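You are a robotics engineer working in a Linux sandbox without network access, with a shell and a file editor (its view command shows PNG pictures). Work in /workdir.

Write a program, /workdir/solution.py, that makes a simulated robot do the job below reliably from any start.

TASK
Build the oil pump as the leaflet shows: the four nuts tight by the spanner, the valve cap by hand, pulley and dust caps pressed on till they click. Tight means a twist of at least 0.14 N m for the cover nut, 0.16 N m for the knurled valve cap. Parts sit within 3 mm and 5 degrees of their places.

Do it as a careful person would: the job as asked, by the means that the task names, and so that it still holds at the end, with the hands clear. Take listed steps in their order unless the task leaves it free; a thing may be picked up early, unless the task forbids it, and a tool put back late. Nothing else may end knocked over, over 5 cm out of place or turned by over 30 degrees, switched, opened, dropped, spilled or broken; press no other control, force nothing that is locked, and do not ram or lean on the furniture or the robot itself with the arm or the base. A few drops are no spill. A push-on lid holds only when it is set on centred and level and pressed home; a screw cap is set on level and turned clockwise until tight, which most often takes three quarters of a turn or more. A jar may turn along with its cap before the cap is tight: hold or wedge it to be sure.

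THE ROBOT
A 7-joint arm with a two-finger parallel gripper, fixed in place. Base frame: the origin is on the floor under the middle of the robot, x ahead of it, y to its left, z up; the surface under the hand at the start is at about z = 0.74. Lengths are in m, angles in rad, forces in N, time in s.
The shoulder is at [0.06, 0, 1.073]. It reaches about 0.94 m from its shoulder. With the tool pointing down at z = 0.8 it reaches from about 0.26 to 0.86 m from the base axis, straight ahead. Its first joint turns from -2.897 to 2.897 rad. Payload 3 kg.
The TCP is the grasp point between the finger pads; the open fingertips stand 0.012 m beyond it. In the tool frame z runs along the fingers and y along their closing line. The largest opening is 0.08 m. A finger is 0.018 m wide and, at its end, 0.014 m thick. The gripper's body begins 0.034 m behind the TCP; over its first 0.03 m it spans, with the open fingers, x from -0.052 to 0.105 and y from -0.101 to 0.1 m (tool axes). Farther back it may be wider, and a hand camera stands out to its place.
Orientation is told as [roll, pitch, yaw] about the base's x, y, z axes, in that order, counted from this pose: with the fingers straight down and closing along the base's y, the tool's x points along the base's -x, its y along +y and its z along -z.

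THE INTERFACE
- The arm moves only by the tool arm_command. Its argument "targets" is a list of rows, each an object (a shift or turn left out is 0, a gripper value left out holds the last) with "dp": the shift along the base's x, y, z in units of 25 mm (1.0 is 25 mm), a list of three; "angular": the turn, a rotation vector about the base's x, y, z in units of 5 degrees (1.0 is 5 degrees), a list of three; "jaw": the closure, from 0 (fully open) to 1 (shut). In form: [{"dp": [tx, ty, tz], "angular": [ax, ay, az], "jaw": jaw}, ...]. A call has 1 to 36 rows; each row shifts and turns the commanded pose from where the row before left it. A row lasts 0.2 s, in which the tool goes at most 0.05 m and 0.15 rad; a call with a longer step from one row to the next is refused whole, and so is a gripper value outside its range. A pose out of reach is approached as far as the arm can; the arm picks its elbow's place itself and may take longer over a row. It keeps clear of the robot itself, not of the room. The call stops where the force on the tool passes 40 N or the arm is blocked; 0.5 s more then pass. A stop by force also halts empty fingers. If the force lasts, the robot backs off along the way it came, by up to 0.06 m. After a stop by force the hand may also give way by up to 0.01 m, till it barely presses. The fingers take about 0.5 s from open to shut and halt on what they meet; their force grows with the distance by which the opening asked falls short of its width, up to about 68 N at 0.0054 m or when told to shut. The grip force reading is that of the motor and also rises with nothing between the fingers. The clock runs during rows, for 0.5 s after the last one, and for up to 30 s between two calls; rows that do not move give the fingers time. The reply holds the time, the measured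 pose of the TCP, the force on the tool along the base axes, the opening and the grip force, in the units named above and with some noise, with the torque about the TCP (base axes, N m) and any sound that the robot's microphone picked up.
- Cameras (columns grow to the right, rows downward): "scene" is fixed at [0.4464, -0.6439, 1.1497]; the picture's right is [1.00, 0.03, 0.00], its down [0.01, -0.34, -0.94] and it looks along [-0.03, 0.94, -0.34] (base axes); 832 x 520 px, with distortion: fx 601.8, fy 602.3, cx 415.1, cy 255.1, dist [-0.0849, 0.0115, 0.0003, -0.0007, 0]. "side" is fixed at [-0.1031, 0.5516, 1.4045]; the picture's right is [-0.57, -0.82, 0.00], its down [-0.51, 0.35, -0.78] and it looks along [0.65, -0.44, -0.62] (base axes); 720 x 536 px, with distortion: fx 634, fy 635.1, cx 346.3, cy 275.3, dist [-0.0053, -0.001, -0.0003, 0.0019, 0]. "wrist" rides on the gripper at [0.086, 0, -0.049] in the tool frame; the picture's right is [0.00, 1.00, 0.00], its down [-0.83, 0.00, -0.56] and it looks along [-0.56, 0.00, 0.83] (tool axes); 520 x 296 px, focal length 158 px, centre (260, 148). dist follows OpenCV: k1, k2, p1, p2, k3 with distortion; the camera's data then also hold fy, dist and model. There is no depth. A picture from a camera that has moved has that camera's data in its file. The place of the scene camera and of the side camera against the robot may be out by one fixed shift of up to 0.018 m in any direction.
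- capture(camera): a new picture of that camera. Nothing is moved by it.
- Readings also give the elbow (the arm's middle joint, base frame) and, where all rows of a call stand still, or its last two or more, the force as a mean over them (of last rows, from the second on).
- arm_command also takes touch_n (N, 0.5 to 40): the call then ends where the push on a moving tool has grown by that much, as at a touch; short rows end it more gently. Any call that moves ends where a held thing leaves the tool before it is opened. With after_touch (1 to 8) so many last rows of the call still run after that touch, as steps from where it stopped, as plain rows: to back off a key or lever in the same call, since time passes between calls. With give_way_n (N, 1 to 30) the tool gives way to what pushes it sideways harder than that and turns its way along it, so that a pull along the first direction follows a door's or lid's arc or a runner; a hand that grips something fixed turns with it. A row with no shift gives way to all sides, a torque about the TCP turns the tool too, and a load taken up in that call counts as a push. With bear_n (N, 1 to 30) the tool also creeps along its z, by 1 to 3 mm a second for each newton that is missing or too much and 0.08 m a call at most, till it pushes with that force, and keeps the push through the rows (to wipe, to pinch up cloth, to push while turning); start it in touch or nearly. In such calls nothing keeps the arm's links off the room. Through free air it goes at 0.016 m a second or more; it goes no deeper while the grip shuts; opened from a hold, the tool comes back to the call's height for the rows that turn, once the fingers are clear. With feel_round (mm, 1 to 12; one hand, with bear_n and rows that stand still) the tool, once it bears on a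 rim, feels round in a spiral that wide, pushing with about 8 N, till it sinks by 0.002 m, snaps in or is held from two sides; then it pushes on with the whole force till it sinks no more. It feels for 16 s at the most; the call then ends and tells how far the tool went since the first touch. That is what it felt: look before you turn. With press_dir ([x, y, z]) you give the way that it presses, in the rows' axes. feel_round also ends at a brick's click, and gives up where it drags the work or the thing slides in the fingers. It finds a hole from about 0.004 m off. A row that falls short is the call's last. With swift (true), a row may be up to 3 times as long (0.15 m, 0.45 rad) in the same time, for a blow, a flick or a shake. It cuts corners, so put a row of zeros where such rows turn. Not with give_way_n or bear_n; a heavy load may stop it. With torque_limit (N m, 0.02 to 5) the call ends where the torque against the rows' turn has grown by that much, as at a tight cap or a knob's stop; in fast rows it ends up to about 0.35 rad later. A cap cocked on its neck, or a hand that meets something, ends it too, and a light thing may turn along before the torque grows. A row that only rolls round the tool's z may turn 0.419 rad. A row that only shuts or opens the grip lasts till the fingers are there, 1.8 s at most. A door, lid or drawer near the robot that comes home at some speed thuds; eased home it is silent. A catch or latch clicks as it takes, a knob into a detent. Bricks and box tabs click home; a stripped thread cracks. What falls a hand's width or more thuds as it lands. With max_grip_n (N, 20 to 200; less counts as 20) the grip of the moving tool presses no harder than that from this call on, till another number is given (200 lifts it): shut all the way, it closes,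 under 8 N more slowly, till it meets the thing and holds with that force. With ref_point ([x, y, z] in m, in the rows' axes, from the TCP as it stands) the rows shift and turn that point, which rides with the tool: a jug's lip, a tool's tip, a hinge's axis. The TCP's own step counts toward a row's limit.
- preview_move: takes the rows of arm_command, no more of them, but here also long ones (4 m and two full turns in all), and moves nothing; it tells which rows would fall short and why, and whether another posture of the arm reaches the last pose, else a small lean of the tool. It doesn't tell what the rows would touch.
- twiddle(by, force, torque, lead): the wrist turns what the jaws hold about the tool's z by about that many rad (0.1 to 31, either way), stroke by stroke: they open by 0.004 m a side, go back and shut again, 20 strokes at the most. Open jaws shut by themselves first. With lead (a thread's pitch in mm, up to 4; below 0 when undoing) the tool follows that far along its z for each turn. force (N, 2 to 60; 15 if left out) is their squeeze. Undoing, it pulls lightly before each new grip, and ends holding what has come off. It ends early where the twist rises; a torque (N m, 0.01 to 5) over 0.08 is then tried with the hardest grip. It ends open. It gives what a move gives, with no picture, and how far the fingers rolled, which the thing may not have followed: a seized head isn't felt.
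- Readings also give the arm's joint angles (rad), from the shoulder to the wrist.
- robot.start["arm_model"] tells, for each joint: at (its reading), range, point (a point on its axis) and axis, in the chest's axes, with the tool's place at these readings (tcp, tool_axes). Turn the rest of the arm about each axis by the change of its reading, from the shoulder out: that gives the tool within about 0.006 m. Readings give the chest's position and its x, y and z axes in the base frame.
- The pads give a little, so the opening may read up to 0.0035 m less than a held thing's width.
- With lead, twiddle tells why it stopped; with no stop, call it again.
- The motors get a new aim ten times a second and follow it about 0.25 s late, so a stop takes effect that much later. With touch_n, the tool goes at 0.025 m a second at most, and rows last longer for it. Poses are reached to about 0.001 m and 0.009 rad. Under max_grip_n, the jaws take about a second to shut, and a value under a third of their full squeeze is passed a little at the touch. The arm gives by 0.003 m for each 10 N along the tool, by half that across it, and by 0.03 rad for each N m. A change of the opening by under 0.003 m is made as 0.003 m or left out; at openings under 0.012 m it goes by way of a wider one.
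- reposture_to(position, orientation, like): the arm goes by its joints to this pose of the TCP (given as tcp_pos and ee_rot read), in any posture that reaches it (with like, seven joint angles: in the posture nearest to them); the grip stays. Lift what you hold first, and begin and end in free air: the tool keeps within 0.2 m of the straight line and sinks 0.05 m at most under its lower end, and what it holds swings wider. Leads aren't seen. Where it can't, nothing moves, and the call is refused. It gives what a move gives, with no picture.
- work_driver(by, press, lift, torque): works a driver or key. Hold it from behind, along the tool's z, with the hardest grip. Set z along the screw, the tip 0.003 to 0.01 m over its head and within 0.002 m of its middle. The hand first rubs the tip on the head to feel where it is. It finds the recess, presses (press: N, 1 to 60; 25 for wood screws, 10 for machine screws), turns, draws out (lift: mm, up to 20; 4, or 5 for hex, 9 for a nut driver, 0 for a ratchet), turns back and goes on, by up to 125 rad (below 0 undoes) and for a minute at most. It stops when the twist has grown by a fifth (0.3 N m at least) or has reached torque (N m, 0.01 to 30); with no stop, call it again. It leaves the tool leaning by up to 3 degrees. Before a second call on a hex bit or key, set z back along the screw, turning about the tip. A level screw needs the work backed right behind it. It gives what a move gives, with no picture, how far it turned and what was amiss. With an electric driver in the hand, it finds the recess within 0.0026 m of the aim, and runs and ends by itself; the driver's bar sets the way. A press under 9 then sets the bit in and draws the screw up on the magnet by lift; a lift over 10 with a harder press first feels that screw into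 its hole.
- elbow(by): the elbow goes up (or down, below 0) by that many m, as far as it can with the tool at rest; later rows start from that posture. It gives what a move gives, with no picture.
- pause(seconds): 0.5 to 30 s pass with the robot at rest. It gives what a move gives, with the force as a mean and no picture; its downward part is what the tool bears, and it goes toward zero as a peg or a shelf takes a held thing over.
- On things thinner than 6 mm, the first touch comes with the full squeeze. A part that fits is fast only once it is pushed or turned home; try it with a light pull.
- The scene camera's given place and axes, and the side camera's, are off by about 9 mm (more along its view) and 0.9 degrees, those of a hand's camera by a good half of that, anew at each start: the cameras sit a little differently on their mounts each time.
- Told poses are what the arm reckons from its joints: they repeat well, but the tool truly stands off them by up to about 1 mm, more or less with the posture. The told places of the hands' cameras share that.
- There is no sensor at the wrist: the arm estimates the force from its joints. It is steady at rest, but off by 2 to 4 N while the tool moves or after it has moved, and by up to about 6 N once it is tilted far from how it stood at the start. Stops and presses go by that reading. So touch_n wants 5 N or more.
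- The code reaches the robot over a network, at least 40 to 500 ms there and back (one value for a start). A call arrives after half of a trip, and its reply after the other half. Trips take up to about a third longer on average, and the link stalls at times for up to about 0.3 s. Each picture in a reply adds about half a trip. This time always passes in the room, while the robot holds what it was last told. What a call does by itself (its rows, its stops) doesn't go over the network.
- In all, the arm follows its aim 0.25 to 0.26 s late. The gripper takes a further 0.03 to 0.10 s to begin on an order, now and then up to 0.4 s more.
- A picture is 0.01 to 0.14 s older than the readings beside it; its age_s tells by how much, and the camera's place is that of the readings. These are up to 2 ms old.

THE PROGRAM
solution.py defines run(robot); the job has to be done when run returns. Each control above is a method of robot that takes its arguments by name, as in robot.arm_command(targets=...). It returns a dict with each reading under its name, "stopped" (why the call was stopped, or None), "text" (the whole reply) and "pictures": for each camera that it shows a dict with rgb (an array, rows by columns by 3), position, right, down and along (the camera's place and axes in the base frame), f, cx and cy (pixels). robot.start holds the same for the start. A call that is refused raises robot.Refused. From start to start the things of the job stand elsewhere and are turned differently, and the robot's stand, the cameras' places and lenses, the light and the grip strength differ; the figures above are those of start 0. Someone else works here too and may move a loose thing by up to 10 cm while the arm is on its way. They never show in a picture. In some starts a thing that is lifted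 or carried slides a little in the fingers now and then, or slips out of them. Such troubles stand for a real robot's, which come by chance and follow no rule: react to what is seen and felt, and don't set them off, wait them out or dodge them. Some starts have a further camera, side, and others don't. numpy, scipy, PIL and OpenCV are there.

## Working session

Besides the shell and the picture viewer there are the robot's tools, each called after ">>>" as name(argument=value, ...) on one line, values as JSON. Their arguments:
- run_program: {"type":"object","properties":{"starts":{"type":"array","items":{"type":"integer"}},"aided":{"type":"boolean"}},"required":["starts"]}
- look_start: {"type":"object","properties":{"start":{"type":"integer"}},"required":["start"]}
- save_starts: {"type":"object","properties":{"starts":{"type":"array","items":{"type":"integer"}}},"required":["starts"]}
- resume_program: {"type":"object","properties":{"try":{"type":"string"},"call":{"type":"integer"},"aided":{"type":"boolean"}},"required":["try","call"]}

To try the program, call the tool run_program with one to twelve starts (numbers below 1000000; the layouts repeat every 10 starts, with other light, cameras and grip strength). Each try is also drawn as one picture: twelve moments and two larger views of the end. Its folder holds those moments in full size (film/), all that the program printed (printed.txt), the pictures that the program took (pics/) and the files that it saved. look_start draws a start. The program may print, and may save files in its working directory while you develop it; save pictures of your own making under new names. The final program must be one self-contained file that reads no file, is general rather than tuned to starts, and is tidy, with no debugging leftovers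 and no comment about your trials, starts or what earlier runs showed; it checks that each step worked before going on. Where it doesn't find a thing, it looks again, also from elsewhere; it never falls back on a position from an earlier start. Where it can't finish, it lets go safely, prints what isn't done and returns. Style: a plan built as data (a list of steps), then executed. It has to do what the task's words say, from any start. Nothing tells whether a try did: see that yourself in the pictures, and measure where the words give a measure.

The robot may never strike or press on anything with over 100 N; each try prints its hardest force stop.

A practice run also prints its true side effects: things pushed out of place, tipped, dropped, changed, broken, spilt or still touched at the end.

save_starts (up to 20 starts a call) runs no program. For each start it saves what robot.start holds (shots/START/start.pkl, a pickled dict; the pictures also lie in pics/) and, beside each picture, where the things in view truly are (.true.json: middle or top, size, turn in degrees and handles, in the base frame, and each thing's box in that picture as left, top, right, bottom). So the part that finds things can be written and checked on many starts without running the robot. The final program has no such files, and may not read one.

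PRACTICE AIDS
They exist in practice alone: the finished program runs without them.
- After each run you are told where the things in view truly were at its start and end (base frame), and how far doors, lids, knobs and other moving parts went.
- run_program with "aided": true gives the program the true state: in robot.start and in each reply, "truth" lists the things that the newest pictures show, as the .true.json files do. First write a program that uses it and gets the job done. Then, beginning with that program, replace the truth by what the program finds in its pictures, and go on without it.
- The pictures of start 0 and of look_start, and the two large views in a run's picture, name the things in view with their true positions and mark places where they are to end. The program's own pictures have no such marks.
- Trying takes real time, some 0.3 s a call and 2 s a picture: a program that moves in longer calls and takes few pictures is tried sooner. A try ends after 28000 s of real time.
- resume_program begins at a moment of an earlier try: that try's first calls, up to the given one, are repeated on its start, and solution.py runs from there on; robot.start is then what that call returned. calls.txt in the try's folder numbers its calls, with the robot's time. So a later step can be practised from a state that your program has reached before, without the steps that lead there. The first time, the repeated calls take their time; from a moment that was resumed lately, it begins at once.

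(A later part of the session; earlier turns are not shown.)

```bash
cd /workdir && cat src/i_plan.py src/f_grips.py
```

```text
# ---------------------------------------------------------------- the plan

PLAN = [
    Step('look round', Builder.look_round),
    Step('move parts out of the corners of the pump', Builder.clear_pump),
    *[Step('set in a bush', Builder.set_in, BUSH, (x, 0), 22, 40, 31) for x in (-15, 15)],
    *[Step('set in a dowel', Builder.set_in, DOWEL, (x, 0), 28, 40, 28) for x in (-42, 42)],
    Step('set on the chamber', Builder.set_in, CHAMBER, (0, 0), 40, 83, 40, period=180),
    Step('set in the long gear', Builder.set_in, LONG_GEAR, (-15, 0), 27, 62, 27),
    Step('set in the short gear', Builder.set_in, SHORT_GEAR, (15, 0), 27, 62, 27, period=30),
    Step('lay on the gasket', Builder.set_in, GASKET, (0, 0), 60, 105, 64.5, period=180),
    Step('set on the cover', Builder.set_in, COVER, (0, 0), 62, 105, 62, period=360),
    *[Step('run down a nut', Builder.run_down, NUT, stud, 74.3, 83, 81.2, twist=45) for stud in STUDS],
    Step('take the spanner', Builder.take_spanner, SPANNER),
    *[Step('tighten a nut', Builder.tighten, place=stud) for stud in STUDS],
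    Step('put the spanner back', Builder.return_spanner),
    Step('set in the piston', Builder.set_in, PISTON, VALVE, 20, 53, 45.5),
    Step('set in the spring', Builder.set_in, SPRING, VALVE, 36, 53, 40),
    Step('screw on the valve cap', Builder.screw_cap, VALVE_CAP, VALVE, 46, 59, 50.5, twist=45),
    Step('set in the shaft seal', Builder.set_in, SEAL, (-15, 0), 80, 105, 80),
    Step('press the seal home', Builder.press_seal, place=(-15, 0), release=78),
    Step('press on the pulley', Builder.press_on, PULLEY, (-15, 0), 90, 105, 90),
    *[Step('press on a dust cap', Builder.press_on, DUST_CAP, port, 29, 38, 29) for port in PORTS],
]
TRIES = 12


def carry_out(builder, step):
    """Tries a step till it is done, whatever goes wrong on the way, and tells whether it is."""
    builder.arm.sounds.clear()
    for attempt in range(TRIES):
        try:
            if attempt:
                builder.recover(step)
            step.action(builder, step)
            return True
        except Exception as trouble:
            print(f'{step.name}: {trouble}')
    return False


def run(robot):
    builder = Builder(robot, PLAN)
    for number, step in enumerate(PLAN):
        if not carry_out(builder, step):
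            print('not done:', ', '.join(step.name for step in PLAN[number:]))
            break
    else:
        print('the pump is built')
    builder.stand_clear()
# ---------------------------------------------------------------- how things are held

ANY_TURN, ACROSS = range(0, 360, 15), range(0, 360, 180)


@dataclass(frozen=True)
class Grip:
    lows: tuple                 # how far over the thing's foot the fingertips may end
    top: float                  # where its sides end
    width: float
    force: float = 60.0
    turns: range = ANY_TURN     # the turns of the hand against the thing that give a sound hold, in degrees
    spare: float = 6.0          # how much wider the fingers open
    shifts: tuple = (0,)        # how far from its middle it may be held

    @property
    def opening(self):
        return self.width + self.spare

    def sound(self):
        """Grasps fit for building, each with a toll. A grasp is the hand's pose in the thing's frame."""
        return [(1.25 * k + abs(shift) / 12,
                 frame(shift, 0, low + 12 * np.cos(tilt) + 9 * abs(np.sin(tilt))) @ turned(y=tilt))
                for tilt in rad([0, 12, -12, 22, -22, 30, -30]) for k, low in enumerate(self.lows)
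                for shift in self.shifts]

    def rough(self):
        """Grasps that will do for a short way: near the top, slanted, with the pads' edges."""
        return [((x / 4.5) ** 2 + max(self.top / 2, 6) / depth + abs(shift) / 12,
                 frame(shift, 0, max(self.top - depth / 2, min(depth, self.top) / 2 + 0.6)) @ turned(y=tilt)
                 @ frame(x, 0, 12 - min(depth, self.top) / 2))
                for tilt in rad(np.arange(-80, 81, 10)) for depth in (5, 8, 14) for x in (0, -3.5, 3.5, -6.5, 6.5)
                for shift in self.shifts]


PLATE = dict(turns=ACROSS, spare=10, shifts=(0, -15, 15))
GRIPS = {
    BUSH: Grip((10, 12.5), 18, 18), DOWEL: Grip((27, 29.5), 42, 8),
    LONG_GEAR: Grip((60, 62.5), 78, 12, 200), SHORT_GEAR: Grip((35, 37.5), 46, 12, 200),
    CHAMBER: Grip((4, 6.5), 20, 58, 200, **PLATE), GASKET: Grip((-1, 0.6), 2, 58, 20, **PLATE),
    COVER: Grip((2, 4.5), 12, 58, 200, **PLATE), NUT: Grip((2.4, 4.9), 11, 13, 40, range(30, 390, 60), 7),
    PISTON: Grip((9,), 16, 12, 40), SPRING: Grip((15, 17.5), 23, 12, 20), VALVE_CAP: Grip((3, 5.5), 17, 26.8, 200),
    SEAL: Grip((4,), 10, 22, 30), PULLEY: Grip((2.5, 5), 16, 44, 200, spare=8), DUST_CAP: Grip((2.5, 5), 14.5, 18, 30),
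    SPANNER: Grip((-2, 0.6), 6, 13.6, 200, range(1), 10)}


def stance(shape, grasp):
    """How a thing so held can be stood on a level top: upright, or leaning too little to fall over."""
    points, axis = hand_points(GRIPS[shape].opening), np.cross(grasp[:3, 2], [0, 0, 1]) / np.sin(tilt_of(grasp) + 1e-9)
    for lean in [0] if shape.flat else span(0, 0.6 * np.arctan(2 * shape.solids[0][4] / shape.height), 0.07):
        pose = shape.resting(turned(*lean * axis))
        lack = max(0.35 - carry(pose @ grasp, points)[:, 2].min(), 0)
        if tilt_of(pose @ grasp) < rad(65) and lack <= 5 * shape.flat:
            return frame(z=lack) @ pose
    return None


def next_holds(shape, pose):
    """Poses of the hand that have to be open to it if a thing left so is to be taken again."""
    if tilt_of(pose) > 1:
        end = frame(*carry(pose, [0, 0, shape.height])[:2], BENCH + 9, np.arctan2(*pose[1::-1, 2]) + np.pi)
        return [end @ turned(y=rad(-25)) @ frame(9, 0, 10)]
    return [pose @ frame(z=GRIPS[shape].lows[-1] + 13, yaw=rad(a)) for a in GRIPS[shape].turns if shape.flat]


def rough_grasp(bench, thing):
    """The best grasp by which a thing in a corner or on its side can be stood up, which may swap its ends."""
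    shape, grip, options = thing.shape, GRIPS[thing.shape], []
    points, ends = hand_points(grip.opening), [thing.pose]
    if shape.even and tilt_of(thing.pose) > 0.9:
        ends.append(thing.pose @ frame(z=shape.height) @ turned(y=np.pi))
    for toll, grasp in grip.rough():
        stood = stance(shape, grasp)
        if stood is None or shape.gap(carry(grasp, points)).min() < 1:
            continue
        toll += 8 * tilt_of(stood) + max(tilt_of(stood @ grasp) - rad(50), 0) / rad(4)
        for pose in ends:
            turns = ACROSS if shape.flat else np.arange(0, 360, 7.5)
            if tilt_of(pose) > 0.5 and not shape.flat:
                turns = np.degrees(np.arctan2(pose[2, 1], pose[2, 0])) + np.array([0, 180, 15, -15, 165, 195])
            options += [(toll + min(abs(wrap(a - np.array(grip.turns), 360)).min() / 20, 2) ** 2,
                         pose, frame(yaw=rad(a)) @ grasp) for a in turns]
    hands, tolls = [pose @ grasp for _, pose, grasp in options], [toll for toll, _, _ in options]
    total, best = bench.easiest(hands, tolls, points, thing)
    if total > 24:
        return None
    _, thing.pose, grasp = options[best]
    return grasp


def any_grasp(bench, thing, topple):
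    """The best grasp, with its opening, that just gets hold of a thing and lets the hand pitch on by an angle."""
    shape, options, skin = thing.shape, {}, carry(thing.pose, thing.shape.skin)
    spots = [(0, 0, z) for z in {2.5, shape.height - 2.5, min(shape.height / 2, 23)}]
    turns = [frame(yaw=yaw) for yaw in rad(np.arange(0, 360, 10))]
    if shape.flat:
        spots = [(k * shape.radius, 0, shape.height / 2 + z) for k in (0, -0.3, 0.3, -0.6, 0.6) for z in (0, 4, -4)]
        x, y, z = thing.pose[:3, 1]
        turns = [frame(yaw=np.arctan2(-x, y)) @ turned(x=k * np.arcsin(z)) @ frame(yaw=yaw)
                 for k in (0, 0.25, 0.5, 0.75, 1) for yaw in (0, np.pi)]
    pads = [(x, depth) for x in (0, -3.5, 3.5, -6.5, 6.5) for depth in (2.5, 5)]
    tilts = span(rad(-55), rad(55) - topple, rad(10))
    for spot, turn, tilt, (x, depth) in product(carry(thing.pose, spots), turns, tilts, pads):
        hand = frame(*spot) @ turn @ turned(y=tilt) @ frame(x, 0, 12 - depth)
        points = carry(inverse(hand), skin)
        _, across, heights = points[(abs(points[:, 0]) < 10) & (points[:, 2] > (-40 if shape.flat else -13))].T
        pinched = across[(heights > -10.5) & (heights < 6)]
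        if len(pinched) and np.ptp(across) < min(np.ptp(pinched) + 6, 1.25 * np.ptp(pinched), 72):
            slant = np.arcsin(min(abs(hand[:3, 1] @ thing.pose[:3, 2]), 1))
            toll = ((x / 4.5) ** 2 + 3 / depth + 4 * np.sin(2 * slant) ** 2 + np.ptp(across) / 20
                    + np.linalg.norm(spot - thing.middle) / max(shape.radius / 3, 5))
            hand = hand @ frame(0, (across.min() + across.max()) / 2)
            options.setdefault(2 * np.ceil(np.ptp(across) / 2) + (8 if shape.flat else 4), []).append((hand, toll))
    choices = [(*bench.easiest(*zip(*group), hand_points(opening), thing), opening)
               for opening, group in options.items()]
    total, best, opening = min(choices, default=(np.inf, 0, 0))
    return (inverse(thing.pose) @ options[opening][best][0], opening) if total < 22 else None


def drag_way(bench, thing):
    """An opening, a pose that puts a fingertip on top of a thing, and a level shift that draws it toward the open."""
    others, skin = bench.besides(thing), carry(thing.pose, thing.shape.skin) + [0, 0, 1]
    spots = thinned(thing.paint()[0][1], 4) if thing.shape.flat else [np.r_[thing.middle[:2], thing.top - 1]]
    tips = [(frame(*spot, yaw) @ turned(y=tilt) @ frame(np.sign(tilt) * (x - 9), 0, 12), x / 2)
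            for spot, yaw, tilt, x in product(spots, rad(ANY_TURN), rad(np.arange(-50, 51, 10)), (0, 4))]
    shifts, touching = [30 * frame(yaw=yaw)[:3, 0] for yaw in rad(ANY_TURN)], min(gaps(skin, others).min(), 0) - 1
    ranks = [5 * min(gaps(skin + span(0, 1, 0.1)[:, None, None] * shift, others).min() - touching, 0)
             + gaps(thing.middle + shift + [[0, 0, 12]], others, 60)[0] for shift in shifts]
    for shift in np.take(shifts, np.argsort(ranks)[::-1], 0):
        for opening, sides in ((2, (0, -11, 11)), (80, (-43, 43, -51, 51))):
            hands, tolls = zip(*[(tip @ frame(0, side), toll) for tip, toll in tips for side in sides])
            points = hand_points(opening)
            effort = bench.effort(hands, points, thing) + tolls
            for k in np.argsort(effort)[:min(np.isfinite(effort).sum(), 60)]:
                way = [frame(*part * shift) @ hands[k] for part in span(0, 1, 0.2)]
                if bench.effort(way, points, thing).max() < np.inf:
                    return opening, hands[k], shift
    raise Trouble(f'there is no room to take the {thing.shape.name}')


def sound_grasp(bench, thing, step, goal):
    """The grasp that suits both ends of a step best and the thing's pose at the far end, or None."""
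    grip, least, best = GRIPS[thing.shape], 14.0, None
    points = hand_points(grip.opening)
    for toll, grasp in grip.sound() if tilt_of(thing.pose) < 0.1 else ():
        if toll + 2 * (tilt_of(grasp) / rad(24)) ** 2 + 1.2 > least:
            continue
        picks = bench.effort([thing.pose @ frame(yaw=rad(a)) @ grasp for a in grip.turns], points, thing)
        places = bench.effort([goal @ frame(yaw=rad(b)) @ grasp for b in ANY_TURN], points, thing)
        places = np.max([np.roll(places, k) for k in range(step.twist // 15 + 1)], axis=0)
        for a, pick in zip(grip.turns, picks):
            for b, place in zip(ANY_TURN, places):
                if (b - a) % step.period == 0 and pick < 6.5 and toll + pick + place < least:
                    least, best = toll + pick + place, (frame(yaw=rad(a)) @ grasp, goal @ frame(yaw=rad(b - a)))
    return best


@dataclass(frozen=True)
class Step:
    name: str
    action: callable
    shape: Shape = None
    place: tuple = (0, 0)
    seat: float = 0.0           # the height of the part's foot when it is home,
    entry: float = 0.0          # where it first meets the pump,
    release: float = 0.0        # and where the fingers let it go
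    period: int = 15            # the turn in degrees after which it fits again
    twist: int = 0              # how far it is turned before the fingers first open
```

```bash
cd /workdir && cat src/e_bench.py && cat dev/inject.py && cat dev/build.sh && cat dev/lib.py
```

```text
# ---------------------------------------------------------------- what is where

PLAIN, SURE, LIKELY = 0.8, 0.55, 0.3    # how well a thing has to match: at once, as the best nearby, as the best of all
HAND_BODY = np.vstack([
    grid(span(-18, 18, 6), span(-101, 101, 6), [34]),
    *[rectangle(np.interp(z, (34, 55, 90), (18, 24, 31)), 101, 0, z, spacing=9)[:, :3] for z in span(44, 100, 11.2)],
    grid(span(26, 52, 7), span(-30, 30, 7), [46]), grid(span(-107, -64, 7), span(-24, 24, 7), [36, 70]),
    *[rectangle(13, 30, 0, z, 39, spacing=9)[:, :3] for z in span(57, 100, 11)],
    *[ring(np.interp(z, (130, 250), (50, 60)), z)[:, :3] for z in span(112, 260, 15)]])
UNDER_WRIST = np.vstack([ring(r, z)[::2, :3] for r, z in ((15, -105), (35, -98), (55, -80))])


def hand_points(width):
    """Points on the outside of the hand, with the fingers that far apart."""
    levels = [(-12, 0, 14.5), (-6, 0, 14.5), (0, 0, 14.5), (5.5, 0, 15.5), (11, 10, 19.5), (16, 13, 23), (21, 11, 26),
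              (28, 11, 26)]
    return np.vstack([HAND_BODY] + [grid(span(-9, 9, 4.5), side * (width / 2 + span(inner, outer, 5)), [z])
                                    for z, inner, outer in levels for side in (-1, 1)])


def nearest_views(views, thing, count, others=()):
    seeing = [view for view in sorted(views, key=lambda view: apart(view.camera, thing.pose))[:3 * count]
              if view.sees(thing.middle[None], others)[0]]
    return seeing[:count] or views[:1]


def leeway(thing, up=0.0):
    """How far a thing may have shifted and turned on what it rests on."""
    return (2, 2, 2, 0.15, 0.15, 0.15) if thing.askew else (2, 2, up, 0, 0, 0.1 if thing.shape.period else 0)


def refit(views, thing, others, up=0.0, spins=1):
    """Fits a thing anew, also as turned by parts of a tooth or corner, and sets it upright if it barely leans."""
    guesses = [replace(thing, pose=thing.pose @ frame(yaw=k * thing.shape.period / spins), face=face)
               for k in range(spins if 0 < thing.shape.period < 2 else 1) for face in thing.shape.faces]
    thing.match(best_fit(views, guesses, leeway(thing, up), others))
    if tilt_of(thing.pose) * max(thing.shape.radius, thing.shape.height / 2) < 1.2:
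        thing.pose = frame(*thing.middle - [0, 0, thing.shape.height / 2], yaw_of(thing.pose))
    return thing


class Bench:
    """The pump, the furniture round it, the parts that lie about and the parts that are built in."""

    def __init__(self, pump):
        self.pump = pump
        self.fixed, self.loose, self.built = [pump], [], []
        self.shunned = []           # poses of the hand that have just led to trouble

    def besides(self, *things):
        return [other for other in self.fixed + self.loose + self.built if other not in things]

    def snapshot(self):
        return [Thing(thing.shape, thing.pose.copy()) for thing in self.loose + self.built]

    def on_pump(self, x=0.0, y=0.0, z=0.0, degrees=0.0):
        return self.pump.pose @ frame(x, y, z, rad(degrees))

    def room(self, poses, points, *ignored):
        """For each pose of the hand, the least gap from the points that it carries, or the wrist, to the things."""
        carried = [np.vstack([carry(pose, points), wrist_place(pose) + UNDER_WRIST]) for pose in poses]
        return gaps(np.array(carried, np.float32), self.besides(*ignored)).min(1)

    def floor(self, pose):
        """The height of whatever fixed or built-in thing is under a place."""
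        heights = BENCH + np.arange(0.5, 110)
        things = [thing for thing in self.fixed + self.built if thing.shape is not LEAFLET]
        solid = gaps(np.c_[np.tile(pose[:2, 3], (len(heights), 1)), heights], things) < 0
        return np.ceil(heights[solid].max()) if solid.any() else BENCH

    def effort(self, poses, points, *ignored):
        """For each pose of the hand, how tight and awkward it is."""
        effort = np.array([strain(pose) for pose in poses])
        for failed in self.shunned:
            effort += 5 * (np.abs((np.array(poses) - failed)[:, :3] * [70, 70, 70, 1]).max((1, 2)) < 25)
        possible = np.flatnonzero(effort < np.inf)
        for first in range(0, len(possible), 200):
            part = possible[first:first + 200]
            room = self.room([poses[k] for k in part], points, *ignored)
            effort[part] += np.where(room > 0.3, 6 / np.maximum(room, 0.3), np.inf)
        return effort

    def easiest(self, poses, tolls, points, *ignored):
        """The least sum of effort and toll among the poses, and the number of that pose."""
        bounds = np.array([strain(pose) for pose in poses]) + tolls
        order, totals = np.argsort(bounds), np.full(len(poses), np.inf)
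        for first in range(0, len(poses), 100):
            part = order[first:first + 100]
            if bounds[part[0]] < totals.min():
                totals[part] = self.effort([poses[k] for k in part], points, *ignored) + np.take(tolls, part)
        return totals.min(), totals.argmin()

    def free_spots(self, thing):
        """Places on the bare bench with room all round, each with a toll for being tight, far or no change."""
        spots = carry(self.pump.pose, grid(span(-150, 210, 24), span(-175, 160, 24), [0]))
        gap = np.min([other.gap(spots + [0, 0, max(other.pose[2, 3] - BENCH, 0) + 1])
                      for other in self.besides(thing)], 0) - min(thing.shape.radius, 30)
        way = np.linalg.norm(spots[:, :2] - thing.middle[:2], axis=1)
        tolls = np.maximum(38 - gap, 0) / 5 + way / 100 + (way < 20)
        return [(toll, frame(*spot)) for toll, spot in zip(tolls[gap > 12], spots[gap > 12])]

    def find_furniture(self, views):
        chart = Map(views, self.on_pump(15), 410, 260, 3.0, margin=220)
        poses = [frame(z=BENCH, yaw=rad(degrees)) for degrees in range(-25, 26)]
        for shape in (WIDE_BOARD, NARROW_BOARD, LEAFLET):
            thing = fit(views, chart.search(shape, poses, 1)[0], (5, 5, 0, 0, 0, 0.05))
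            if thing.score < 0.4:
                raise Trouble(f'the {shape.name} is not to be seen')
            if shape is LEAFLET:
                thing.pose = thing.pose @ turned(x=-LEAFLET_LEAN)
            self.fixed.append(thing)

    def stand(self, thing):
        """Sets an upright thing at the height of what is under it, if it is near that height."""
        floor = self.floor(thing.pose)
        heights = [floor, floor + thing.shape.perch] if floor == BENCH + BOARD_TOP else [floor]
        height = min(heights, key=lambda z: abs(z - thing.pose[2, 3]))
        thing.askew = tilt_of(thing.pose) > 0.001 or abs(height - thing.pose[2, 3]) > 4.5
        if not thing.askew:
            thing.pose = at_height(thing.pose, height)

    def doubtful(self, views, things):
        """Those of the things that the views ought to show in their places, but do not."""
        found = []
        for thing in things:
            others = self.besides(thing)
            showing = [view for view in views if view.shows(thing, others)]
            if showing and judge(showing, thing, others) < 0.4:
                found.append(thing)
        return found

    def overlaps(self, thing, *ignored):
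        core = (carry(thing.pose, thing.shape.rims) * 2 + thing.middle) / 3
        others = [other for other in [self.pump] + self.loose + self.built if other not in ignored]
        return gaps(np.vstack([core, thing.middle]), others).min() < -0.5

    def guesses(self, views, shapes, askew):
        """Likely poses of the shapes within sight of the views, best first: upright, or else lying anyhow."""
        x, y, half_x, half_y = AREA
        patches = [(self.on_pump(x + a * half_x / 4, y + b * half_y / 2), half_x / 4, half_y / 2, BENCH_LEVELS)
                   for a in (-3, -1, 1, 3) for b in (-1, 1)] + [(self.on_pump(15, -10), 100, 70, PUMP_LEVELS)] * askew
        found = []
        for *patch, heights in patches:
            if min(apart(view.camera, patch[0]) for view in views) > 200:
                continue
            charts = {step: Map(views, *patch, step, margin) for step, margin in ((1, 30), (2, 110), (3, 111))}
            for shape in shapes:
                tilts = (0, 10, 22, 36, 52) if shape.flat else (0, 25, 50, 70, 90, 110)[:6 - shape.even]
                for tilt in tilts if askew else [0]:
                    chart = charts[1 + shape.flat + (tilt > 0 and (shape.flat or shape.height > 45))]
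                    for height in {*heights, BOARD_TOP + shape.perch}:
                        found += chart.search(shape, stances(shape, BENCH + height, chart.step, rad(tilt)), 6)
        return sorted((thing for thing in found if thing.score > 0.02), key=lambda thing: -thing.score)

    def take_stock(self, views, wanted):
        """Adds those of the wanted parts that plainly stand upright."""
        wanted, found = list(wanted), []
        for thing in self.guesses(views, dict.fromkeys(wanted), False):
            alike = sum(other.shape is thing.shape for other in found)
            if thing.score > 0.1 and alike < 3 * wanted.count(thing.shape) + 5:
                self.stand(thing)
                if not thing.askew and not self.overlaps(thing):
                    found.append(refit(nearest_views(views, thing, 5, [self.pump]), thing, self.besides()))
        for thing in sorted(found, key=lambda thing: -thing.score - 0.1 * np.log(thing.shape.radius)):
            if thing.shape in wanted and thing.score > 0.75 and not self.overlaps(thing):
                wanted.remove(thing.shape)
                self.stand(thing)
                self.loose.append(thing)

    def candidates(self, views, shape):
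        """The places where the views have changed and show something like a missing part, best first."""
        ranks, others = {}, self.besides()
        for thing in self.guesses(views, [shape], True):
            self.stand(thing)
            if len(ranks) < 40 and not self.overlaps(thing):
                near = nearest_views(views, thing, 5, [self.pump])
                new = novelty(near, refit(near, thing, others), others)
                favour = (1 if thing.askew else 1.2) * (new > 0.4 and not self.overlaps(thing))
                ranks[thing] = evidence(near, thing, others) * new ** 2 * favour
        found = []
        for thing in sorted(ranks, key=ranks.get, reverse=True):
            elsewhere = all(apart(thing.pose, other.pose) > shape.radius for other in found)
            if ranks[thing] and thing.score > 0.15 and elsewhere:
                thing.askew = True
                found.append(thing)
        return found[:5]

    def follow(self, views, thing):
        """Fits an upright thing that may have been nudged."""
        chart = Map(views, thing.pose, 25, 25, 1.0, margin=110)
        near = chart.search(thing.shape, stances(thing.shape, thing.pose[2, 3], chart.step), 1)[0]
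        if refit(views, near, self.besides(thing)).score > SURE + 0.1 and not self.overlaps(near, thing):
            thing.match(near)

    def reorient(self, views, thing):
        """Fits a thing that may lie any way up."""
        others, ranks = self.besides(thing), {}
        guesses = flat_guesses(thing) if thing.shape.flat else self.small_guesses(thing)
        for (pose, spread, favour), face in product(guesses, thing.shape.faces):
            guess = fit(views, replace(thing, pose=pose, face=face), spread, others, (5, 4, 3, 2, 1.5))
            ranks[guess] = favour * evidence(views, guess, others)
        thing.match(max(ranks, key=ranks.get))

    def small_guesses(self, thing):
        """Poses about a small thing's middle, each with its leeway and its favour; resting level is favoured."""
        shape, middle = thing.shape, frame(*thing.middle)
        floor = self.floor(middle)
        for spin in {k * shape.period / 4 for k in range(4)}:
            yield thing.pose @ frame(yaw=spin), (2, 2, 2, 0.15, 0.15, 0.15), 1.0
        for tilt in range(0, 91 if shape.even else 181, 30):
            ways = 1 + round(12 * np.sin(rad(tilt)) * max(1, shape.height / 30))
            for way, spin in product(np.arange(ways) * 2 * np.pi / ways, {0, shape.period / 2}):
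                turn = frame(yaw=way) @ turned(y=rad(shape.prone if tilt == 90 else tilt)) @ frame(yaw=spin)
                free = middle @ turn @ frame(z=-shape.height / 2)
                level = frame(*middle[:2, 3], floor) @ shape.resting(turn)
                yield free, (2, 2, 2, 0.2, 0.2, 0.2), 1.0
                if tilt % 90 == 0 and abs(level[2, 3] - free[2, 3]) < 7:
                    yield level, (2, 2, 0, 0, 0, 0.2), 1.35
                elif tilt % 90 == 0:
                    yield free, (2, 2, 2, 0, 0, 0.2), 1.15


def flat_guesses(thing):
    """A flat thing's pose, also end for end, slid along and rolled, each with its leeway and its favour."""
    middle = frame(z=thing.shape.height / 2)
    for yaw, slide, roll in product((0, np.pi), np.linspace(-0.24, 0.24, 7) * thing.shape.radius, (0, -0.35, 0.35)):
        pose = thing.pose @ middle @ frame(slide, yaw=yaw) @ turned(x=roll) @ inverse(middle)
        yield pose, (3, 3, 3, 0.15, 0.15, 0.15), 1.0



# ---- dev: drops made on purpose, to try the recovery (starts from 500 on)
if _START>=500:
    _rng=np.random.default_rng(_START); _todo=[None]; TRIES=8
    _SKIP={12,13,14}; _ONLY=[[2,7,10,21,24,27],[4,8,9,16,22,26],[6,8,11,17,23,28],[5,7,10,11,22,24],[3,6,9,18,21,23]][_START%5]
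    _c2=carry_out
    def _fake(b,step):
        b.take_spanner(); p=b.bench.on_pump(*step.place,74)
        _todo[0]=_todo[0] and int(_rng.integers(1,4))
        b.look_at(p,p[2,3]+55,75,35)
        for _ in range(2):
            hs=[b.with_jaw(b.bench.on_pump(*step.place,100,a)@frame(-20)) for a in _rng.permutation(24)*15]
            b.move(next(h for h in hs if strain(h)<1)); b.check_hold()
    def carry_out(b,step):
        k=_k[0]
        if k in _SKIP: _k[0]+=1; return True
        _todo[0]=1 if (step.shape and k!=15 or 16<=k<=20) and (not _ONLY or k in _ONLY) else None
        if 16<=k<=19: step=Step(step.name,_fake,place=step.place)
        ok=_c2(b,step)
        if not ok:
            _say('FAILED',k,step.name); print('FAILED',k)
            try: b.recover(step)
            except Trouble: pass
        return True
    _mv=Worker.move
    def move(s,goal,width=None):
        if s.held and _todo[0]:
            _todo[0]-=1
            if _todo[0]: return _mv(s,goal,width)
            real=s.arm.robot
            class R:
                Refused=real.Refused
                def arm_command(q,targets,**k):
                    i=int(_rng.integers(1,len(targets))); rows=[dict(r) for r in targets[:i+2]]; rows[i]['jaw']=max(0,1-(s.arm.width+8)/80)
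                    r=real.arm_command(targets=rows,**k); h=r.get('heard')
                    r=real.arm_command(targets=[{'jaw':1.0}]); r['stopped']='the held thing left the tool'
                    _say('INJECTED drop of',s.held.shape.name,'row',i,'of',len(targets),h); return r
            s.arm.robot=R()
            try: return _mv(s,goal,width)
            finally: s.arm.robot=real
        return _mv(s,goal,width)
    Worker.move=move

    _add=_Rec.add
    def _capped(s,x):
        _add(s,x)
        if _tm.time()-_T0>3600: _say('TIME CAP'); raise SystemExit
    _Rec.add=_capped
#!/bin/bash
cd /workdir; if [ "$1" = final ]; then cat src/*.py > solution.py; else cat src/*.py dev/rec.py $@ > solution.py; fi; python3 -m py_compile solution.py && wc -l solution.py; rm -rf __pycache__
import sys,glob,pickle,time,json; sys.path.insert(0,'/workdir/dev')
_src=''.join(open(f).read() for f in sorted(glob.glob('/workdir/src/*.py')))
import os,types; _p=f'/tmp/sol_lib{os.getpid()%4}.py'; open(_p,'w').write(_src); exec(compile(_src,_p,'exec')); cv2.setNumThreads(1)
from util import sheet
np.set_printoptions(precision=2,suppress=True,linewidth=200)
def hand_of(r):
    T=np.eye(4); T[:3,:3]=Rotation.from_euler('xyz',r['ee_rot']).as_matrix(); T[:3,3]=np.array(r['tcp_pos'])*1000; return T
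def show(view,things,sc=2,crop=None,others=()):
    im=view.picture.copy(); im=cv2.resize(im,None,fx=sc,fy=sc,interpolation=cv2.INTER_CUBIC)
    for t in things:
        P,uv,_=view.edges(t,others)
        for q in (uv+.5)*sc-.5: cv2.circle(im,(int(q[0]*16),int(q[1]*16)),12,(255,0,255),-1,cv2.LINE_AA,4)
    if crop:
        c=((view.project(carry(things[0].pose,[0,0,things[0].shape.height*.7]))+.5)*sc).astype(int)
        im=cv2.getRectSubPix(im,(crop,crop),(float(c[0]),float(c[1])))
    return im
def fmt(T): return f'({T[0,3]:.1f},{T[1,3]:.1f},{T[2,3]:.1f},{np.degrees(yaw_of(T)):.1f})'
NAMES={'bronze bush':'BUSH','dowel pin':'DOWEL','shaft seal':'SEAL','gear chamber':'CHAMBER','copper gasket':'GASKET','pump cover':'COVER','long-shaft gear':'LONG_GEAR','short-shaft gear':'SHORT_GEAR','valve piston':'PISTON','valve spring':'SPRING','cover nut':'NUT','valve cap':'VALVE_CAP','pulley':'PULLEY','dust cap':'DUST_CAP','spanner':'SPANNER'}
def shape_of(n):
    for k,v in NAMES.items():
        if k in n: return globals()[v]
def log_of(run):
    f=open(run+'/rec.pkl','rb'); L=[]
    try:
        while 1: L.append(pickle.load(f))
    except Exception: pass
    return L[0] if isinstance(L[0],list) else L
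def views_of(run,eye,first=0,last_call=10**9):
    L=log_of(run)[:last_call+1]; out=[]
    for i,(name,k,r) in enumerate(L):
        if 'tcp_pos' in r: last=r
        if 'png' in r and i>=first and name=='capture':
            v=View(eye,dict(r['lens'],rgb=cv2.imdecode(r['png'],1)),hand_of(last),last['gripper_width']*1000); v.truth=r.get('truth') or []; v.call=i; v.t=last['t']; out.append(v)
    return out
def survey_of(s):
    run=f'runs/031_start{s}'; P,M,n=pickle.load(open(run+'/cal.pkl','rb')); eye=Eye(M)
    V=views_of(run,eye); T=[]
    for v in V:
        for t in v.truth:
            if not any(t['name']==u['name'] and np.allclose(t['centre'],u['centre'],atol=.003) for u in T): T.append(t)
    return Thing(PUMP,P),eye,[v for v in V if v.call<n],[v for v in V if v.call>=n],T
def thing_of(t):
    sh=shape_of(t['name'])
    if sh is None: return None
    c=np.array(t['centre'])*1000; z=t['foot_top_z'][0]*1000
    if t['tilt']>170: z=t['foot_top_z'][0]*1000
    return Thing(sh,frame(c[0],c[1],z,rad(t['yaw'])))
SH={v.name:v for v in list(globals().values()) if isinstance(v,Shape)}
def world_of(s):
    L,M,W=pickle.load(open(f'/workdir/dev/worlds/world{s}.pkl','rb')); T=[Thing(SH[n],p) for n,p in L]
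    b=Builder.__new__(Builder); b.bench=Bench(T[0]); b.bench.fixed=T[:4]; b.bench.loose=T[4:]; b.held=None; b.eye=Eye(M,W); b.plan=PLAN
    return b
def unplain(o):
    if isinstance(o,tuple) and o and isinstance(o[0],str) and o[0]=='Thing': return Thing(SH[o[1]],*o[2:])
    if isinstance(o,list): return [unplain(x) for x in o]
    return o
def state_of(run,k,first=0,last=10**9):
    S=pickle.load(open(f'runs/{run}/state_{k}.pkl','rb')); b=Builder.__new__(Builder); b.eye=Eye(S['mount'],S['white']); b.bench=Bench(None)
    for q,v in S['bench'].items(): setattr(b.bench,q,unplain(v))
    b.bench.pump=b.bench.fixed[0]; b.plan=PLAN
    for q,v in S['own'].items(): setattr(b,q,unplain(v))
    L=log_of('runs/'+run); n0=min(pickle.load(open(f,'rb'))['n'] for f in glob.glob(f'runs/{run}/state_*.pkl')) if L[0][2]['t']>0 else 0
    return b,{v.call+n0:v for v in views_of('runs/'+run,b.eye,first-n0,last-n0)}
def save(ims,cols=2):
    h=max(i.shape[0] for i in ims); w=max(i.shape[1] for i in ims); ims=[np.pad(i,((0,h-i.shape[0]),(0,w-i.shape[1]),(0,0))) for i in ims]
    ims+=[ims[0]*0]*(-len(ims)%cols)
    cv2.imwrite('/workdir/v/a.png',np.vstack([np.hstack(ims[i:i+cols]) for i in range(0,len(ims),cols)])[...,::-1])
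```

```bash
cd /workdir && cat src/c_eye.py
```

```text
# ---------------------------------------------------------------- seeing

MOUNT = frame(-86, 0, 49) @ turned(y=-np.arcsin(0.5623)) @ frame(yaw=np.pi / 2) @ turned(x=np.pi)

# Each colour as the logs of red/green, blue/green and green, and the spread of each.
COLOURS = {
    'grey': ((0.0, 0.0, 0.0), (0.2, 0.22, 9)),
    'paper': ((0.0, 0.0, 1.0), (0.25, 0.25, 0.6)),
    'black': ((0.0, -0.05, -3.0), (0.4, 0.4, 0.7)),
    'wood': ((0.55, -0.8, 0.0), (0.2, 0.3, 9)),
    'blue': ((-1.7, 1.2, 0.0), (1.0, 0.5, 9)),
    'copper': ((1.2, -1.1, 0.0), (0.35, 0.5, 9)),
    'bronze': ((0.78, -1.15, 0.0), (0.35, 0.5, 9)),
    'brass': ((0.45, -1.7, 0.0), (0.25, 0.55, 9)),
    'red': ((2.7, -0.25, 0.0), (0.9, 0.5, 9)),
    'green': ((-1.4, -0.95, 0.0), (0.5, 0.35, 9)),
}
TONES = (np.arange(256, dtype=np.float32).reshape(1, 256, 1) / 128) ** 2.2
OPPONENT = np.array([[0.2, 0.2, 0.2], [1, -1, 0], [0, -1, 1]], np.float32)


def likeness(colour, rgb):
    """How much linear RGB values look like a colour, from 0 to 1."""
    mean, spread = np.array(COLOURS[colour], np.float32)
    logs = np.log(np.maximum(rgb, 0) + 0.01) @ np.array([[1, 0, 0], [-1, -1, 1], [0, 1, 0]], np.float32)
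    return 1 / (1 + ((((logs - mean) / spread) ** 2).sum(-1) / 2) ** 2)


def edge_field(rgb):
    """Edge direction as a complex number of twice its angle, near 1 in size at any clear edge."""
    image = cv2.transform(rgb, OPPONENT)
    gx, gy = cv2.Sobel(image, -1, 1, 0, scale=1 / 8), cv2.Sobel(image, -1, 0, 1, scale=1 / 8)
    add = np.ones((1, 3), np.float32)
    xx, yy, xy = (cv2.transform(product, add) for product in (gx * gx, gy * gy, gx * gy))
    floor = (0.03 * cv2.blur(rgb[..., 1], (5, 5)) + 0.004) ** 2
    return (yy - xx - 2j * xy) / (xx + yy + floor)


def finger_blocks(width):
    """Corners of convex blocks that make up the two fingers."""
    outlines = [[(0, -12), (14.5, -12), (14.5, 5.5), (0, 5.5)], [(8, 5.5), (15.5, 5.5), (26, 21), (17, 21)],
                [(11, 21), (26, 21), (26, 34), (11, 34)]]
    return [np.array([(x, side * (width / 2 + y), z) for x in (-9, 9) for y, z in outline])
            for side in (-1, 1) for outline in outlines]


def in_line(eye, points, things):
    """Which points have none of the things between them and the eye."""
    ray = eye - points
    ray /= np.linalg.norm(ray, axis=1, keepdims=True)
    marks = points[:, None] + ray[:, None] * np.r_[2.5:12:1.5, 12:90:3][:, None]
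    return (gaps(marks, things, 0.0) > -0.4).all(1)


@dataclass(eq=False)
class Eye:
    """The wrist camera: its place on the hand and its response to a grey thing."""
    mount: np.ndarray = field(default_factory=MOUNT.copy)
    white: np.ndarray = field(default_factory=lambda: np.ones(3, np.float32))


class View:
    """One picture, with the hand's pose and the known things at the time."""

    def __init__(self, eye, picture, hand, width, things=()):
        self.eye, self.hand, self.width, self.things = eye, hand, width, things
        focal = picture['f']
        self.lens = np.array([[focal, 0, picture['cx'] - 0.5], [0, focal, picture['cy'] - 0.5], [0, 0, 1]])
        self.picture = np.array(picture['rgb'], np.uint8)
        self.change = np.ones(self.picture.shape[:2], np.float32)   # 0 where an earlier view showed the same
        self.clear = np.zeros(self.picture.shape[:2], np.uint8)     # 0 where the hand is in the way
        self.clear[3:-3, 3:-3] = 1
        body = np.array([(x, y, 34) for x in (-20, 20) for y in (-100, 100)])
        for block in finger_blocks(self.width) + [body]:
            hull = cv2.convexHull(self.project(carry(self.hand, block)).round().astype(np.int32))
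            cv2.fillConvexPoly(self.clear, hull, 0)
            cv2.polylines(self.clear, [hull], True, 0, 4)

    @property
    @lru_cache(maxsize=10)
    def rgb(self):
        """The picture as linear RGB. It is kept for the last few views only, to save memory."""
        return cv2.LUT(self.picture, TONES / self.eye.white)

    @property
    @lru_cache(maxsize=12)
    def field(self):
        return edge_field(self.rgb)

    @property
    def camera(self):
        return self.hand @ self.eye.mount

    def project(self, points):
        p = carry(inverse(self.camera), points) @ self.lens.T
        return p[..., :2] / np.maximum(p[..., 2:], 1)

    def nearness(self, points, thing):
        """How much weight each point of a thing has in this view. Both ends of the spanner count the same."""
        spots = np.broadcast_to(thing.middle, points.shape) if thing.shape is SPANNER else points
        return (100 / np.linalg.norm(spots - self.camera[:3, 3], axis=1)) ** 3

    def compare(self, earlier):
        """Notes what has changed since a view from the same place. Where known things came or went, that stays open."""
        level = frame(z=BENCH + 15)
        here, there = (view.lens @ (inverse(view.camera) @ level)[:3, [0, 1, 3]] for view in (self, earlier))
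        before, clear = (cv2.warpPerspective(image, here @ np.linalg.inv(there), self.clear.shape[::-1])
                         for image in (earlier.rgb, earlier.clear))
        self.clear = self.clear & cv2.erode(clear, None)
        now, before = (np.log(cv2.GaussianBlur(image, (0, 0), 0.6) + 0.02) for image in (self.rgb, before))
        gain = now - before - np.median((now - before)[self.clear > 0], 0)
        light = gain.mean(-1)
        amount = np.maximum(2 * light, -0.7 * light) + 3.3 * np.linalg.norm(gain - light[..., None], axis=-1)
        blur = cv2.morphologyEx(before, cv2.MORPH_GRADIENT, np.ones((3, 3))).max(-1)
        self.change = np.clip(1.6 * amount / (1 + 1.2 * blur) - 0.25, 0, 1)
        for thing in self.things + earlier.things:
            if not (any(map(thing.same, self.things)) and any(map(thing.same, earlier.things))):
                hull = cv2.convexHull(self.project(carry(thing.pose, thing.shape.rims)).round().astype(np.int32))
                covered = cv2.fillConvexPoly(np.zeros_like(self.clear), hull, 1)
                self.change[cv2.dilate(covered, None, iterations=2) > 0] = 0.6
        return self

    def sees(self, points, others=()):
        """Which points are in the picture and not behind the fingers or the given things."""
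        rows, columns = self.clear.shape
        u, v = np.clip(self.project(points).round(), 0, [columns - 1, rows - 1]).astype(int).T
        return (self.clear[v, u] > 0) & in_line(self.camera[:3, 3], points, others)

    def edges(self, thing, others=()):
        """The thing's visible edge points, their pixels and the edges' directions in the picture."""
        edges = thing.edges(self.camera[:3, 3])
        edges = edges[self.sees(edges[:, :3], [thing, *others])]
        pixels = self.project(edges[:, :3])
        along = self.project(edges[:, :3] + 0.1 * edges[:, 3:]) - pixels
        return edges[:, :3], pixels, along / (np.linalg.norm(along, axis=1, keepdims=True) + 1e-9)

    def shows(self, thing, others):
        """Whether a thing is near enough and open enough to be judged."""
        x, y, z = self.camera[:3, 3] - thing.middle
        near = np.linalg.norm([x, y, z]) < 230 and np.hypot(x, y) < 1.4 * z
        return near and self.sees(carry(thing.pose, thing.shape.edges[:, :3]), others).mean() > 0.6

    def nearest_edge(self, pixels, along, reach):
        """How far across the strongest nearby edge lies from each pixel, and how much to trust it."""
        steps = np.arange(-reach - 1, reach + 1.01, 0.5)
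        across = along[:, ::-1] * [-1, 1]
        profile = sum(sample(self.rgb, (pixels + k * along)[:, None] + across[:, None] * steps[:, None])
                      for k in (-0.7, 0, 0.7)) @ OPPONENT.T / 3
        slope = np.linalg.norm(profile[:, 2:] - profile[:, :-2], axis=-1)
        left, middle, right, steps = slope[:, :-2], slope[:, 1:-1], slope[:, 2:], steps[2:-2]
        peak = np.where((middle > left) & (middle >= right), middle * np.exp(-0.5 * (steps / reach) ** 2), 0)
        best = np.arange(len(pixels)), peak.argmax(1)
        left, middle, right = left[best], middle[best], right[best]
        offset = steps[best[1]] + 0.25 * (left - right) / np.minimum(left - 2 * middle + right, -1e-9)
        contrast = middle / (profile[..., 0].mean(1) + 0.05)
        return np.where(peak[best] > 0, offset, 0), np.where(peak[best] > 0, np.clip(contrast * 6 - 0.2, 0, 1), 0)


def sample(image, pixels):
    pixels = pixels.astype(np.float32)
    return cv2.remap(image, pixels[..., 0], pixels[..., 1], cv2.INTER_CUBIC, borderMode=cv2.BORDER_REPLICATE)


def fit(views, thing, leeway, others=(), reaches=(3, 2, 1.5), axes=np.eye(4), mount_leeway=None):
    """Moves a thing, and the camera's mount if it has leeway, till its edges lie on those in the views.

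    A leeway holds the likely error of the three shifts and the three turns.
    """
    spread = np.r_[leeway, np.zeros(6) if mount_leeway is None else mount_leeway]
    eye, total = views[0].eye, np.zeros(12)
    for reach in reaches:
        rows, misses, trusts = [], [], []
        for view in views:
            points, pixels, along = view.edges(thing, others)
            if not len(points):
                continue
            miss, trust = view.nearest_edge(pixels, along, reach)
            across, p = along[:, ::-1] * [-1, 1], carry(inverse(view.camera), points)
            slope = np.c_[across, -(across * p[:, :2]).sum(1) / p[:, 2]] * view.lens[0, 0] / p[:, 2:]
            push = slope @ view.camera[:3, :3].T
            lever = np.cross(points - thing.pose[:3, 3], push)
            rows.append(np.c_[push @ axes[:3, :3], lever @ axes[:3, :3], -slope, -np.cross(p, slope)] * spread)
            misses.append(miss)
            trusts.append(trust)
        if not rows:
            break
        rows, misses, trusts = np.vstack(rows), np.concatenate(misses), np.concatenate(trusts)
        step = np.zeros(12)
        for _ in range(6):
            weight = trusts / (1 + ((misses - rows @ step) / (0.3 * reach)) ** 2) / 0.7 ** 2
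            step = np.linalg.solve(rows.T @ (rows * weight[:, None]) + np.eye(12), rows.T @ (weight * misses) - total)
        total += step
        step *= spread
        place = thing.pose[:3, 3] + axes[:3, :3] @ step[:3]
        thing.pose = turned(*axes[:3, :3] @ step[3:6]) @ thing.pose
        thing.pose[:3, 3] = place
        eye.mount = eye.mount @ frame(*step[6:9]) @ turned(*step[9:])
    thing.score = judge(views, thing, others)
    return thing


def judge(views, thing, others=()):
    """How well the views bear out a thing by its edges and its colours, about 1 if it is there."""
    agreement, seen = 0.0, 0.0
    paint = np.zeros((len(thing.shape.paint), 2))
    for view in views:
        points, pixels, along = view.edges(thing, others)
        u, v = pixels.round().astype(int).T
        weight = view.nearness(points, thing)
        agreement += weight @ (view.field[v, u] * (along[:, 0] - 1j * along[:, 1]) ** 2).real
        seen += weight.sum()
        for tally, (colour, points) in zip(paint, thing.paint()):
            points = points[view.sees(points, [thing, *others])]
            u, v = view.project(points).round().astype(int).T
            weight = view.nearness(points, thing)
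            tally += weight @ likeness(colour, view.rgb[v, u]), weight.sum()
    if not seen:
        return 0.0
    colours = np.prod((paint[:, 0] + 1e-3) / (paint[:, 1] + 2e-3))
    return max(agreement / seen, 0) * np.sqrt(colours) / thing.shape.usual


def evidence(views, thing, others):
    """How well the views bear out a thing, weighted by how much of it shows."""
    return judge(views, thing, others) * np.sqrt(sum(len(view.edges(thing, others)[0]) for view in views))


def best_fit(views, guesses, leeway, others=(), merit=judge, **options):
    """The best of the fits from the most promising guesses."""
    guesses = sorted(guesses, key=lambda thing: -merit(views, thing, others))[:6]
    return max((fit(views, thing, leeway, others, (4, 3, 2, 1.5), **options) for thing in guesses),
               key=lambda thing: merit(views, thing, others))


def novelty(views, thing, others=()):
    """The share of a thing that lies where the views have changed."""
    points, shares = carry(thing.pose, thing.shape.core), [[0.0] * 10]
    for view in views:
        u, v = view.project(points[view.sees(points, others)]).round().astype(int).T
        shares.append(view.change[v, u])
    return np.concatenate(shares).mean()


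def balance(views, pump):
    """Takes the pump's bare top for grey."""
    samples = []
    for view in views:
        points = carry(pump.pose, pump.shape.paint[1][1][:, :3])
        u, v = view.project(points[view.sees(points, [pump])]).round().astype(int).T
        samples.append(view.rgb[v, u] * view.eye.white)
    samples = np.vstack(samples)
    samples = samples[samples.max(1) <= max(3.5, np.percentile(samples.max(1), 20))]
    grey = np.median(samples / samples[:, 1:2], 0) * np.median(samples[:, 1])
    views[0].eye.white = (grey / 0.6).astype(np.float32)
    for kept in (View.rgb, View.field):
        kept.fget.cache_clear()


class Map:
    """A patch of the bench seen from straight above, at any height, merged from several views."""

    def __init__(self, views, centre, half_x, half_y, step, margin=130):
        self.views, self.step, self.layers = views, step, {}
        self.pad = int(margin / step)
        self.size = np.array([2 * int(half / step) + 1 for half in (half_x, half_y)])
        self.corner = frame(*centre[:2, 3], 0, yaw_of(centre)) @ frame(*-(self.size // 2) * step)

    def layer(self, z):
        """Edge directions and colours as they would be if everything lay at height z."""
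        z = 2 * round(z / 2)
        if z not in self.layers:
            columns, rows = self.size + 2 * self.pad
            edges, rgb = np.zeros((rows, columns), np.complex64), np.zeros((rows, columns, 3), np.float32)
            changes, total = np.full((2, rows, columns), 1e-3, np.float32)
            origin = self.corner @ frame(-self.pad * self.step, -self.pad * self.step, z)
            for view in self.views:
                eye = carry(inverse(origin), view.camera[:3, 3]) / self.step
                low = np.maximum(eye[:2] - 1.4 * eye[2], 0).astype(int)
                high = np.minimum(eye[:2] + 1.4 * eye[2], [columns, rows]).astype(int)
                if (high - low).min() < 8:
                    continue
                plane = inverse(view.camera) @ origin @ frame(*low * self.step)
                warp = view.lens @ (plane[:3, [0, 1, 3]] * [self.step, self.step, 1])
                image, clear, change = (cv2.warpPerspective(source, warp, tuple((high - low).tolist()),
                                                            flags=cv2.INTER_LINEAR | cv2.WARP_INVERSE_MAP)
                                        for source in (view.rgb, view.clear, view.change))
                patch = np.s_[low[1]:high[1], low[0]:high[0]]
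                y, x = np.ogrid[patch]
                slant = ((x - eye[0]) ** 2 + (y - eye[1]) ** 2) / eye[2] ** 2
                weight = (clear * np.maximum(1 - slant / 1.96, 0) ** 2).astype(np.float32)
                edges[patch] += weight * edge_field(image)
                rgb[patch] += weight[..., None] * image
                changes[patch] += weight * change
                total[patch] += weight
            self.layers[z] = {'edges': edges / total, 'rgb': (rgb / total[..., None]).astype(np.float16),
                              'change': cv2.convertScaleAbs(changes / total, alpha=255)}
        return self.layers[z]

    def shifted(self, name, x, y, z):
        layer = self.layer(z)
        if name not in layer:
            layer[name] = cv2.convertScaleAbs(likeness(name, layer['rgb'].astype(np.float32)), alpha=255)
        i, j = self.pad + round(y / self.step), self.pad + round(x / self.step)
        return layer[name][i:i + self.size[1], j:j + self.size[0]]

    def share(self, name, points):
        """How much the points about each place have of a colour or of change, from 0 to 1."""
        return np.mean([self.shifted(name, *point) for point in points.tolist()], 0, np.float32) / 255

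    def search(self, shape, poses, count):
        """The best places for a shape, held in any of the given poses about each point of the map."""
        best, choice = np.zeros(self.size[::-1], np.float32), np.zeros(self.size[::-1], int)
        for k, pose in enumerate(poses):
            edges, paint = from_above(Thing(shape, pose))
            score = sum(self.shifted('edges', x, y, z) * complex(tx, -ty) ** 2 for x, y, z, tx, ty, _ in edges.tolist())
            score = np.maximum(score.real, 0) / len(edges)
            for colour, points in paint:
                score *= np.sqrt(self.share(colour, points))
            score *= self.share('change', carry(pose, shape.core[:12])) ** 2
            choice[score > best] = k
            best = np.maximum(best, score)
        found = []
        for _ in range(count):
            _, score, _, (j, i) = cv2.minMaxLoc(best)
            found.append(Thing(shape, self.corner @ frame(j * self.step, i * self.step) @ poses[choice[i, j]], score))
            cv2.circle(best, (j, i), int(min(shape.radius, 25) / self.step) + 1, 0, -1)
        return found


def from_above(thing):
    """Some of the edge points and painted points of a thing that show from straight above."""
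    eye = thing.middle + [0, 0, 1000]
    edges, paint = thing.edges(eye), thing.paint()
    if tilt_of(thing.pose) > 0.6:
        edges = edges[in_line(eye, edges[:, :3], [thing])]
        paint = [(colour, points[in_line(eye, points, [thing])]) for colour, points in paint]
    return (thinned(edges, 40 if tilt_of(thing.pose) > 0.01 else 100),
            [(colour, thinned(points, 9)) for colour, points in paint])


def stances(shape, height, step, tilt=0.0):
    """Poses with a tilt at a height, turned so finely that no edge moves by much over a step."""
    def turns(period, radius):
        return np.linspace(0, period, int(np.ceil(period * min(radius, 70) / (2 * step))) or 1, endpoint=False)

    if shape.flat or not tilt:
        found = [frame(yaw=way) @ turned(y=tilt) @ frame(yaw=spin - way)
                 for way in turns(2 * np.pi, 20 * tilt) for spin in turns(shape.period, shape.radius)]
    else:
        found = [frame(yaw=way) @ turned(y=tilt)
                 for way in turns(2 * np.pi, max(shape.radius, shape.height / 2) * np.sin(tilt))]
    return [frame(z=height) @ shape.resting(turn) for turn in found]
```

```bash
cd /workdir && cat dev/log.sh dev/l.sh dev/t44.py dev/t78.py; ls runs* 2>/dev/null | tail -20; ls
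```

```text
#!/bin/bash
# usage: dev/log.sh RUN FROMSTEP TOSTEP
awk -v a=$2 -v b=${3:-99} '/\] == /{for(i=1;i<=NF;i++)if($i=="==")k=$(i+1)} k>=a&&k<=b' /workdir/runs/$1/dbg.txt | sed 's/true-seen/Δ/; s/dyaw -\?0.0 //; s/ tilt 0//; s/stopped in //' | cut -c1-${W:-230}
#!/bin/bash
# usage: l.sh RUN FROMCALL TOCALL
awk -v a=$2 -v b=$3 '{n=substr($1,2)+0} $1~/^\[/&&n>=a&&n<=b' /workdir/runs/$1/dbg.txt | sed 's/ t[0-9]*\]/]/; s/true-seen/Δ/; s/dyaw -\?0.0 //; s/ tilt 0//; s/stopped in //; s/np.float64//g; s/ cpu .*//; s/-0\.0\b/0/g; s/\b0\.0\b/0/g; s/the force on the tool passed its limit at/F/; s/(the readings.*stop)//; s/PRINT [^:]*:/!/; s/; the commanded.*//' | grep -v "grasp None" | cut -c1-${W:-200}
from lib import *
def pics(run,calls,crop=None):
    L=log_of('runs/'+run); out=[]
    for c in calls:
        while 'png' not in L[c][2]: c-=1
        im=cv2.imdecode(L[c][2]['png'],1)
        if crop: im=cv2.resize(im[crop[1]:crop[3],crop[0]:crop[2]],None,fx=crop[4],fy=crop[4],interpolation=cv2.INTER_CUBIC)
        out.append(im)
    return out
if __name__=='__main__':
    ims=[]
    for a in sys.argv[1:]:
        run,cs=a.split(':'); ims+=pics(run,[int(c) for c in cs.split(',')],(160,20,360,200,2))
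    save(ims,3)
from lib import *
from t71 import parse
b,V=state_of('057_start105',8,400,920)
P=b.bench.pump.pose
g=next(t for t in b.bench.loose if t.shape is SHORT_GEAR); b.bench.loose.remove(g)
for c,s in ((411,'43.8,-146.6,4.2|106.1|8.7,50.9'),(417,'13.2,-133.1,32.8|11.6|9.4,97.5'),(491,'44.3,-146.0,4.3|106.7|7.7,49.9'),(555,'43.9,-146.1,4.1|106.6|8.2,49.4'),(629,'43.7,-146.1,4.3|106.4|8.3,49.8'),(695,'43.6,-145.9,3.5|106.3|7.6,48.6'),(839,'47.5,-147.1,3.4|36.7|1.3,48.7'),(845,'68.5,-154.8,12.1|112.0|6.2,70.1')):
    views=[V[c-k] for k in (4,2,0)]
    t=Thing(SHORT_GEAR,P@parse(s),askew=True); b.bench.reorient(views,t); s1=t.score
    if t.score<SURE: b.bench.reorient(views,t)
    print(c,round(s1,2),round(t.score,2),carry(inverse(P),t.middle),np.degrees(tilt_of(t.pose)).round())
057_start102
057_start103
057_start104
057_start105
057_start106
057_start107
057_start108
057_start109
057_start110
057_start111
058_start520
058_start521
058_start522
058_start523
058_start524
058_start525
058_start526
058_start527
058_start528
058_start529
dev
pics
runs
shots
solution.py
src
start0
v
```

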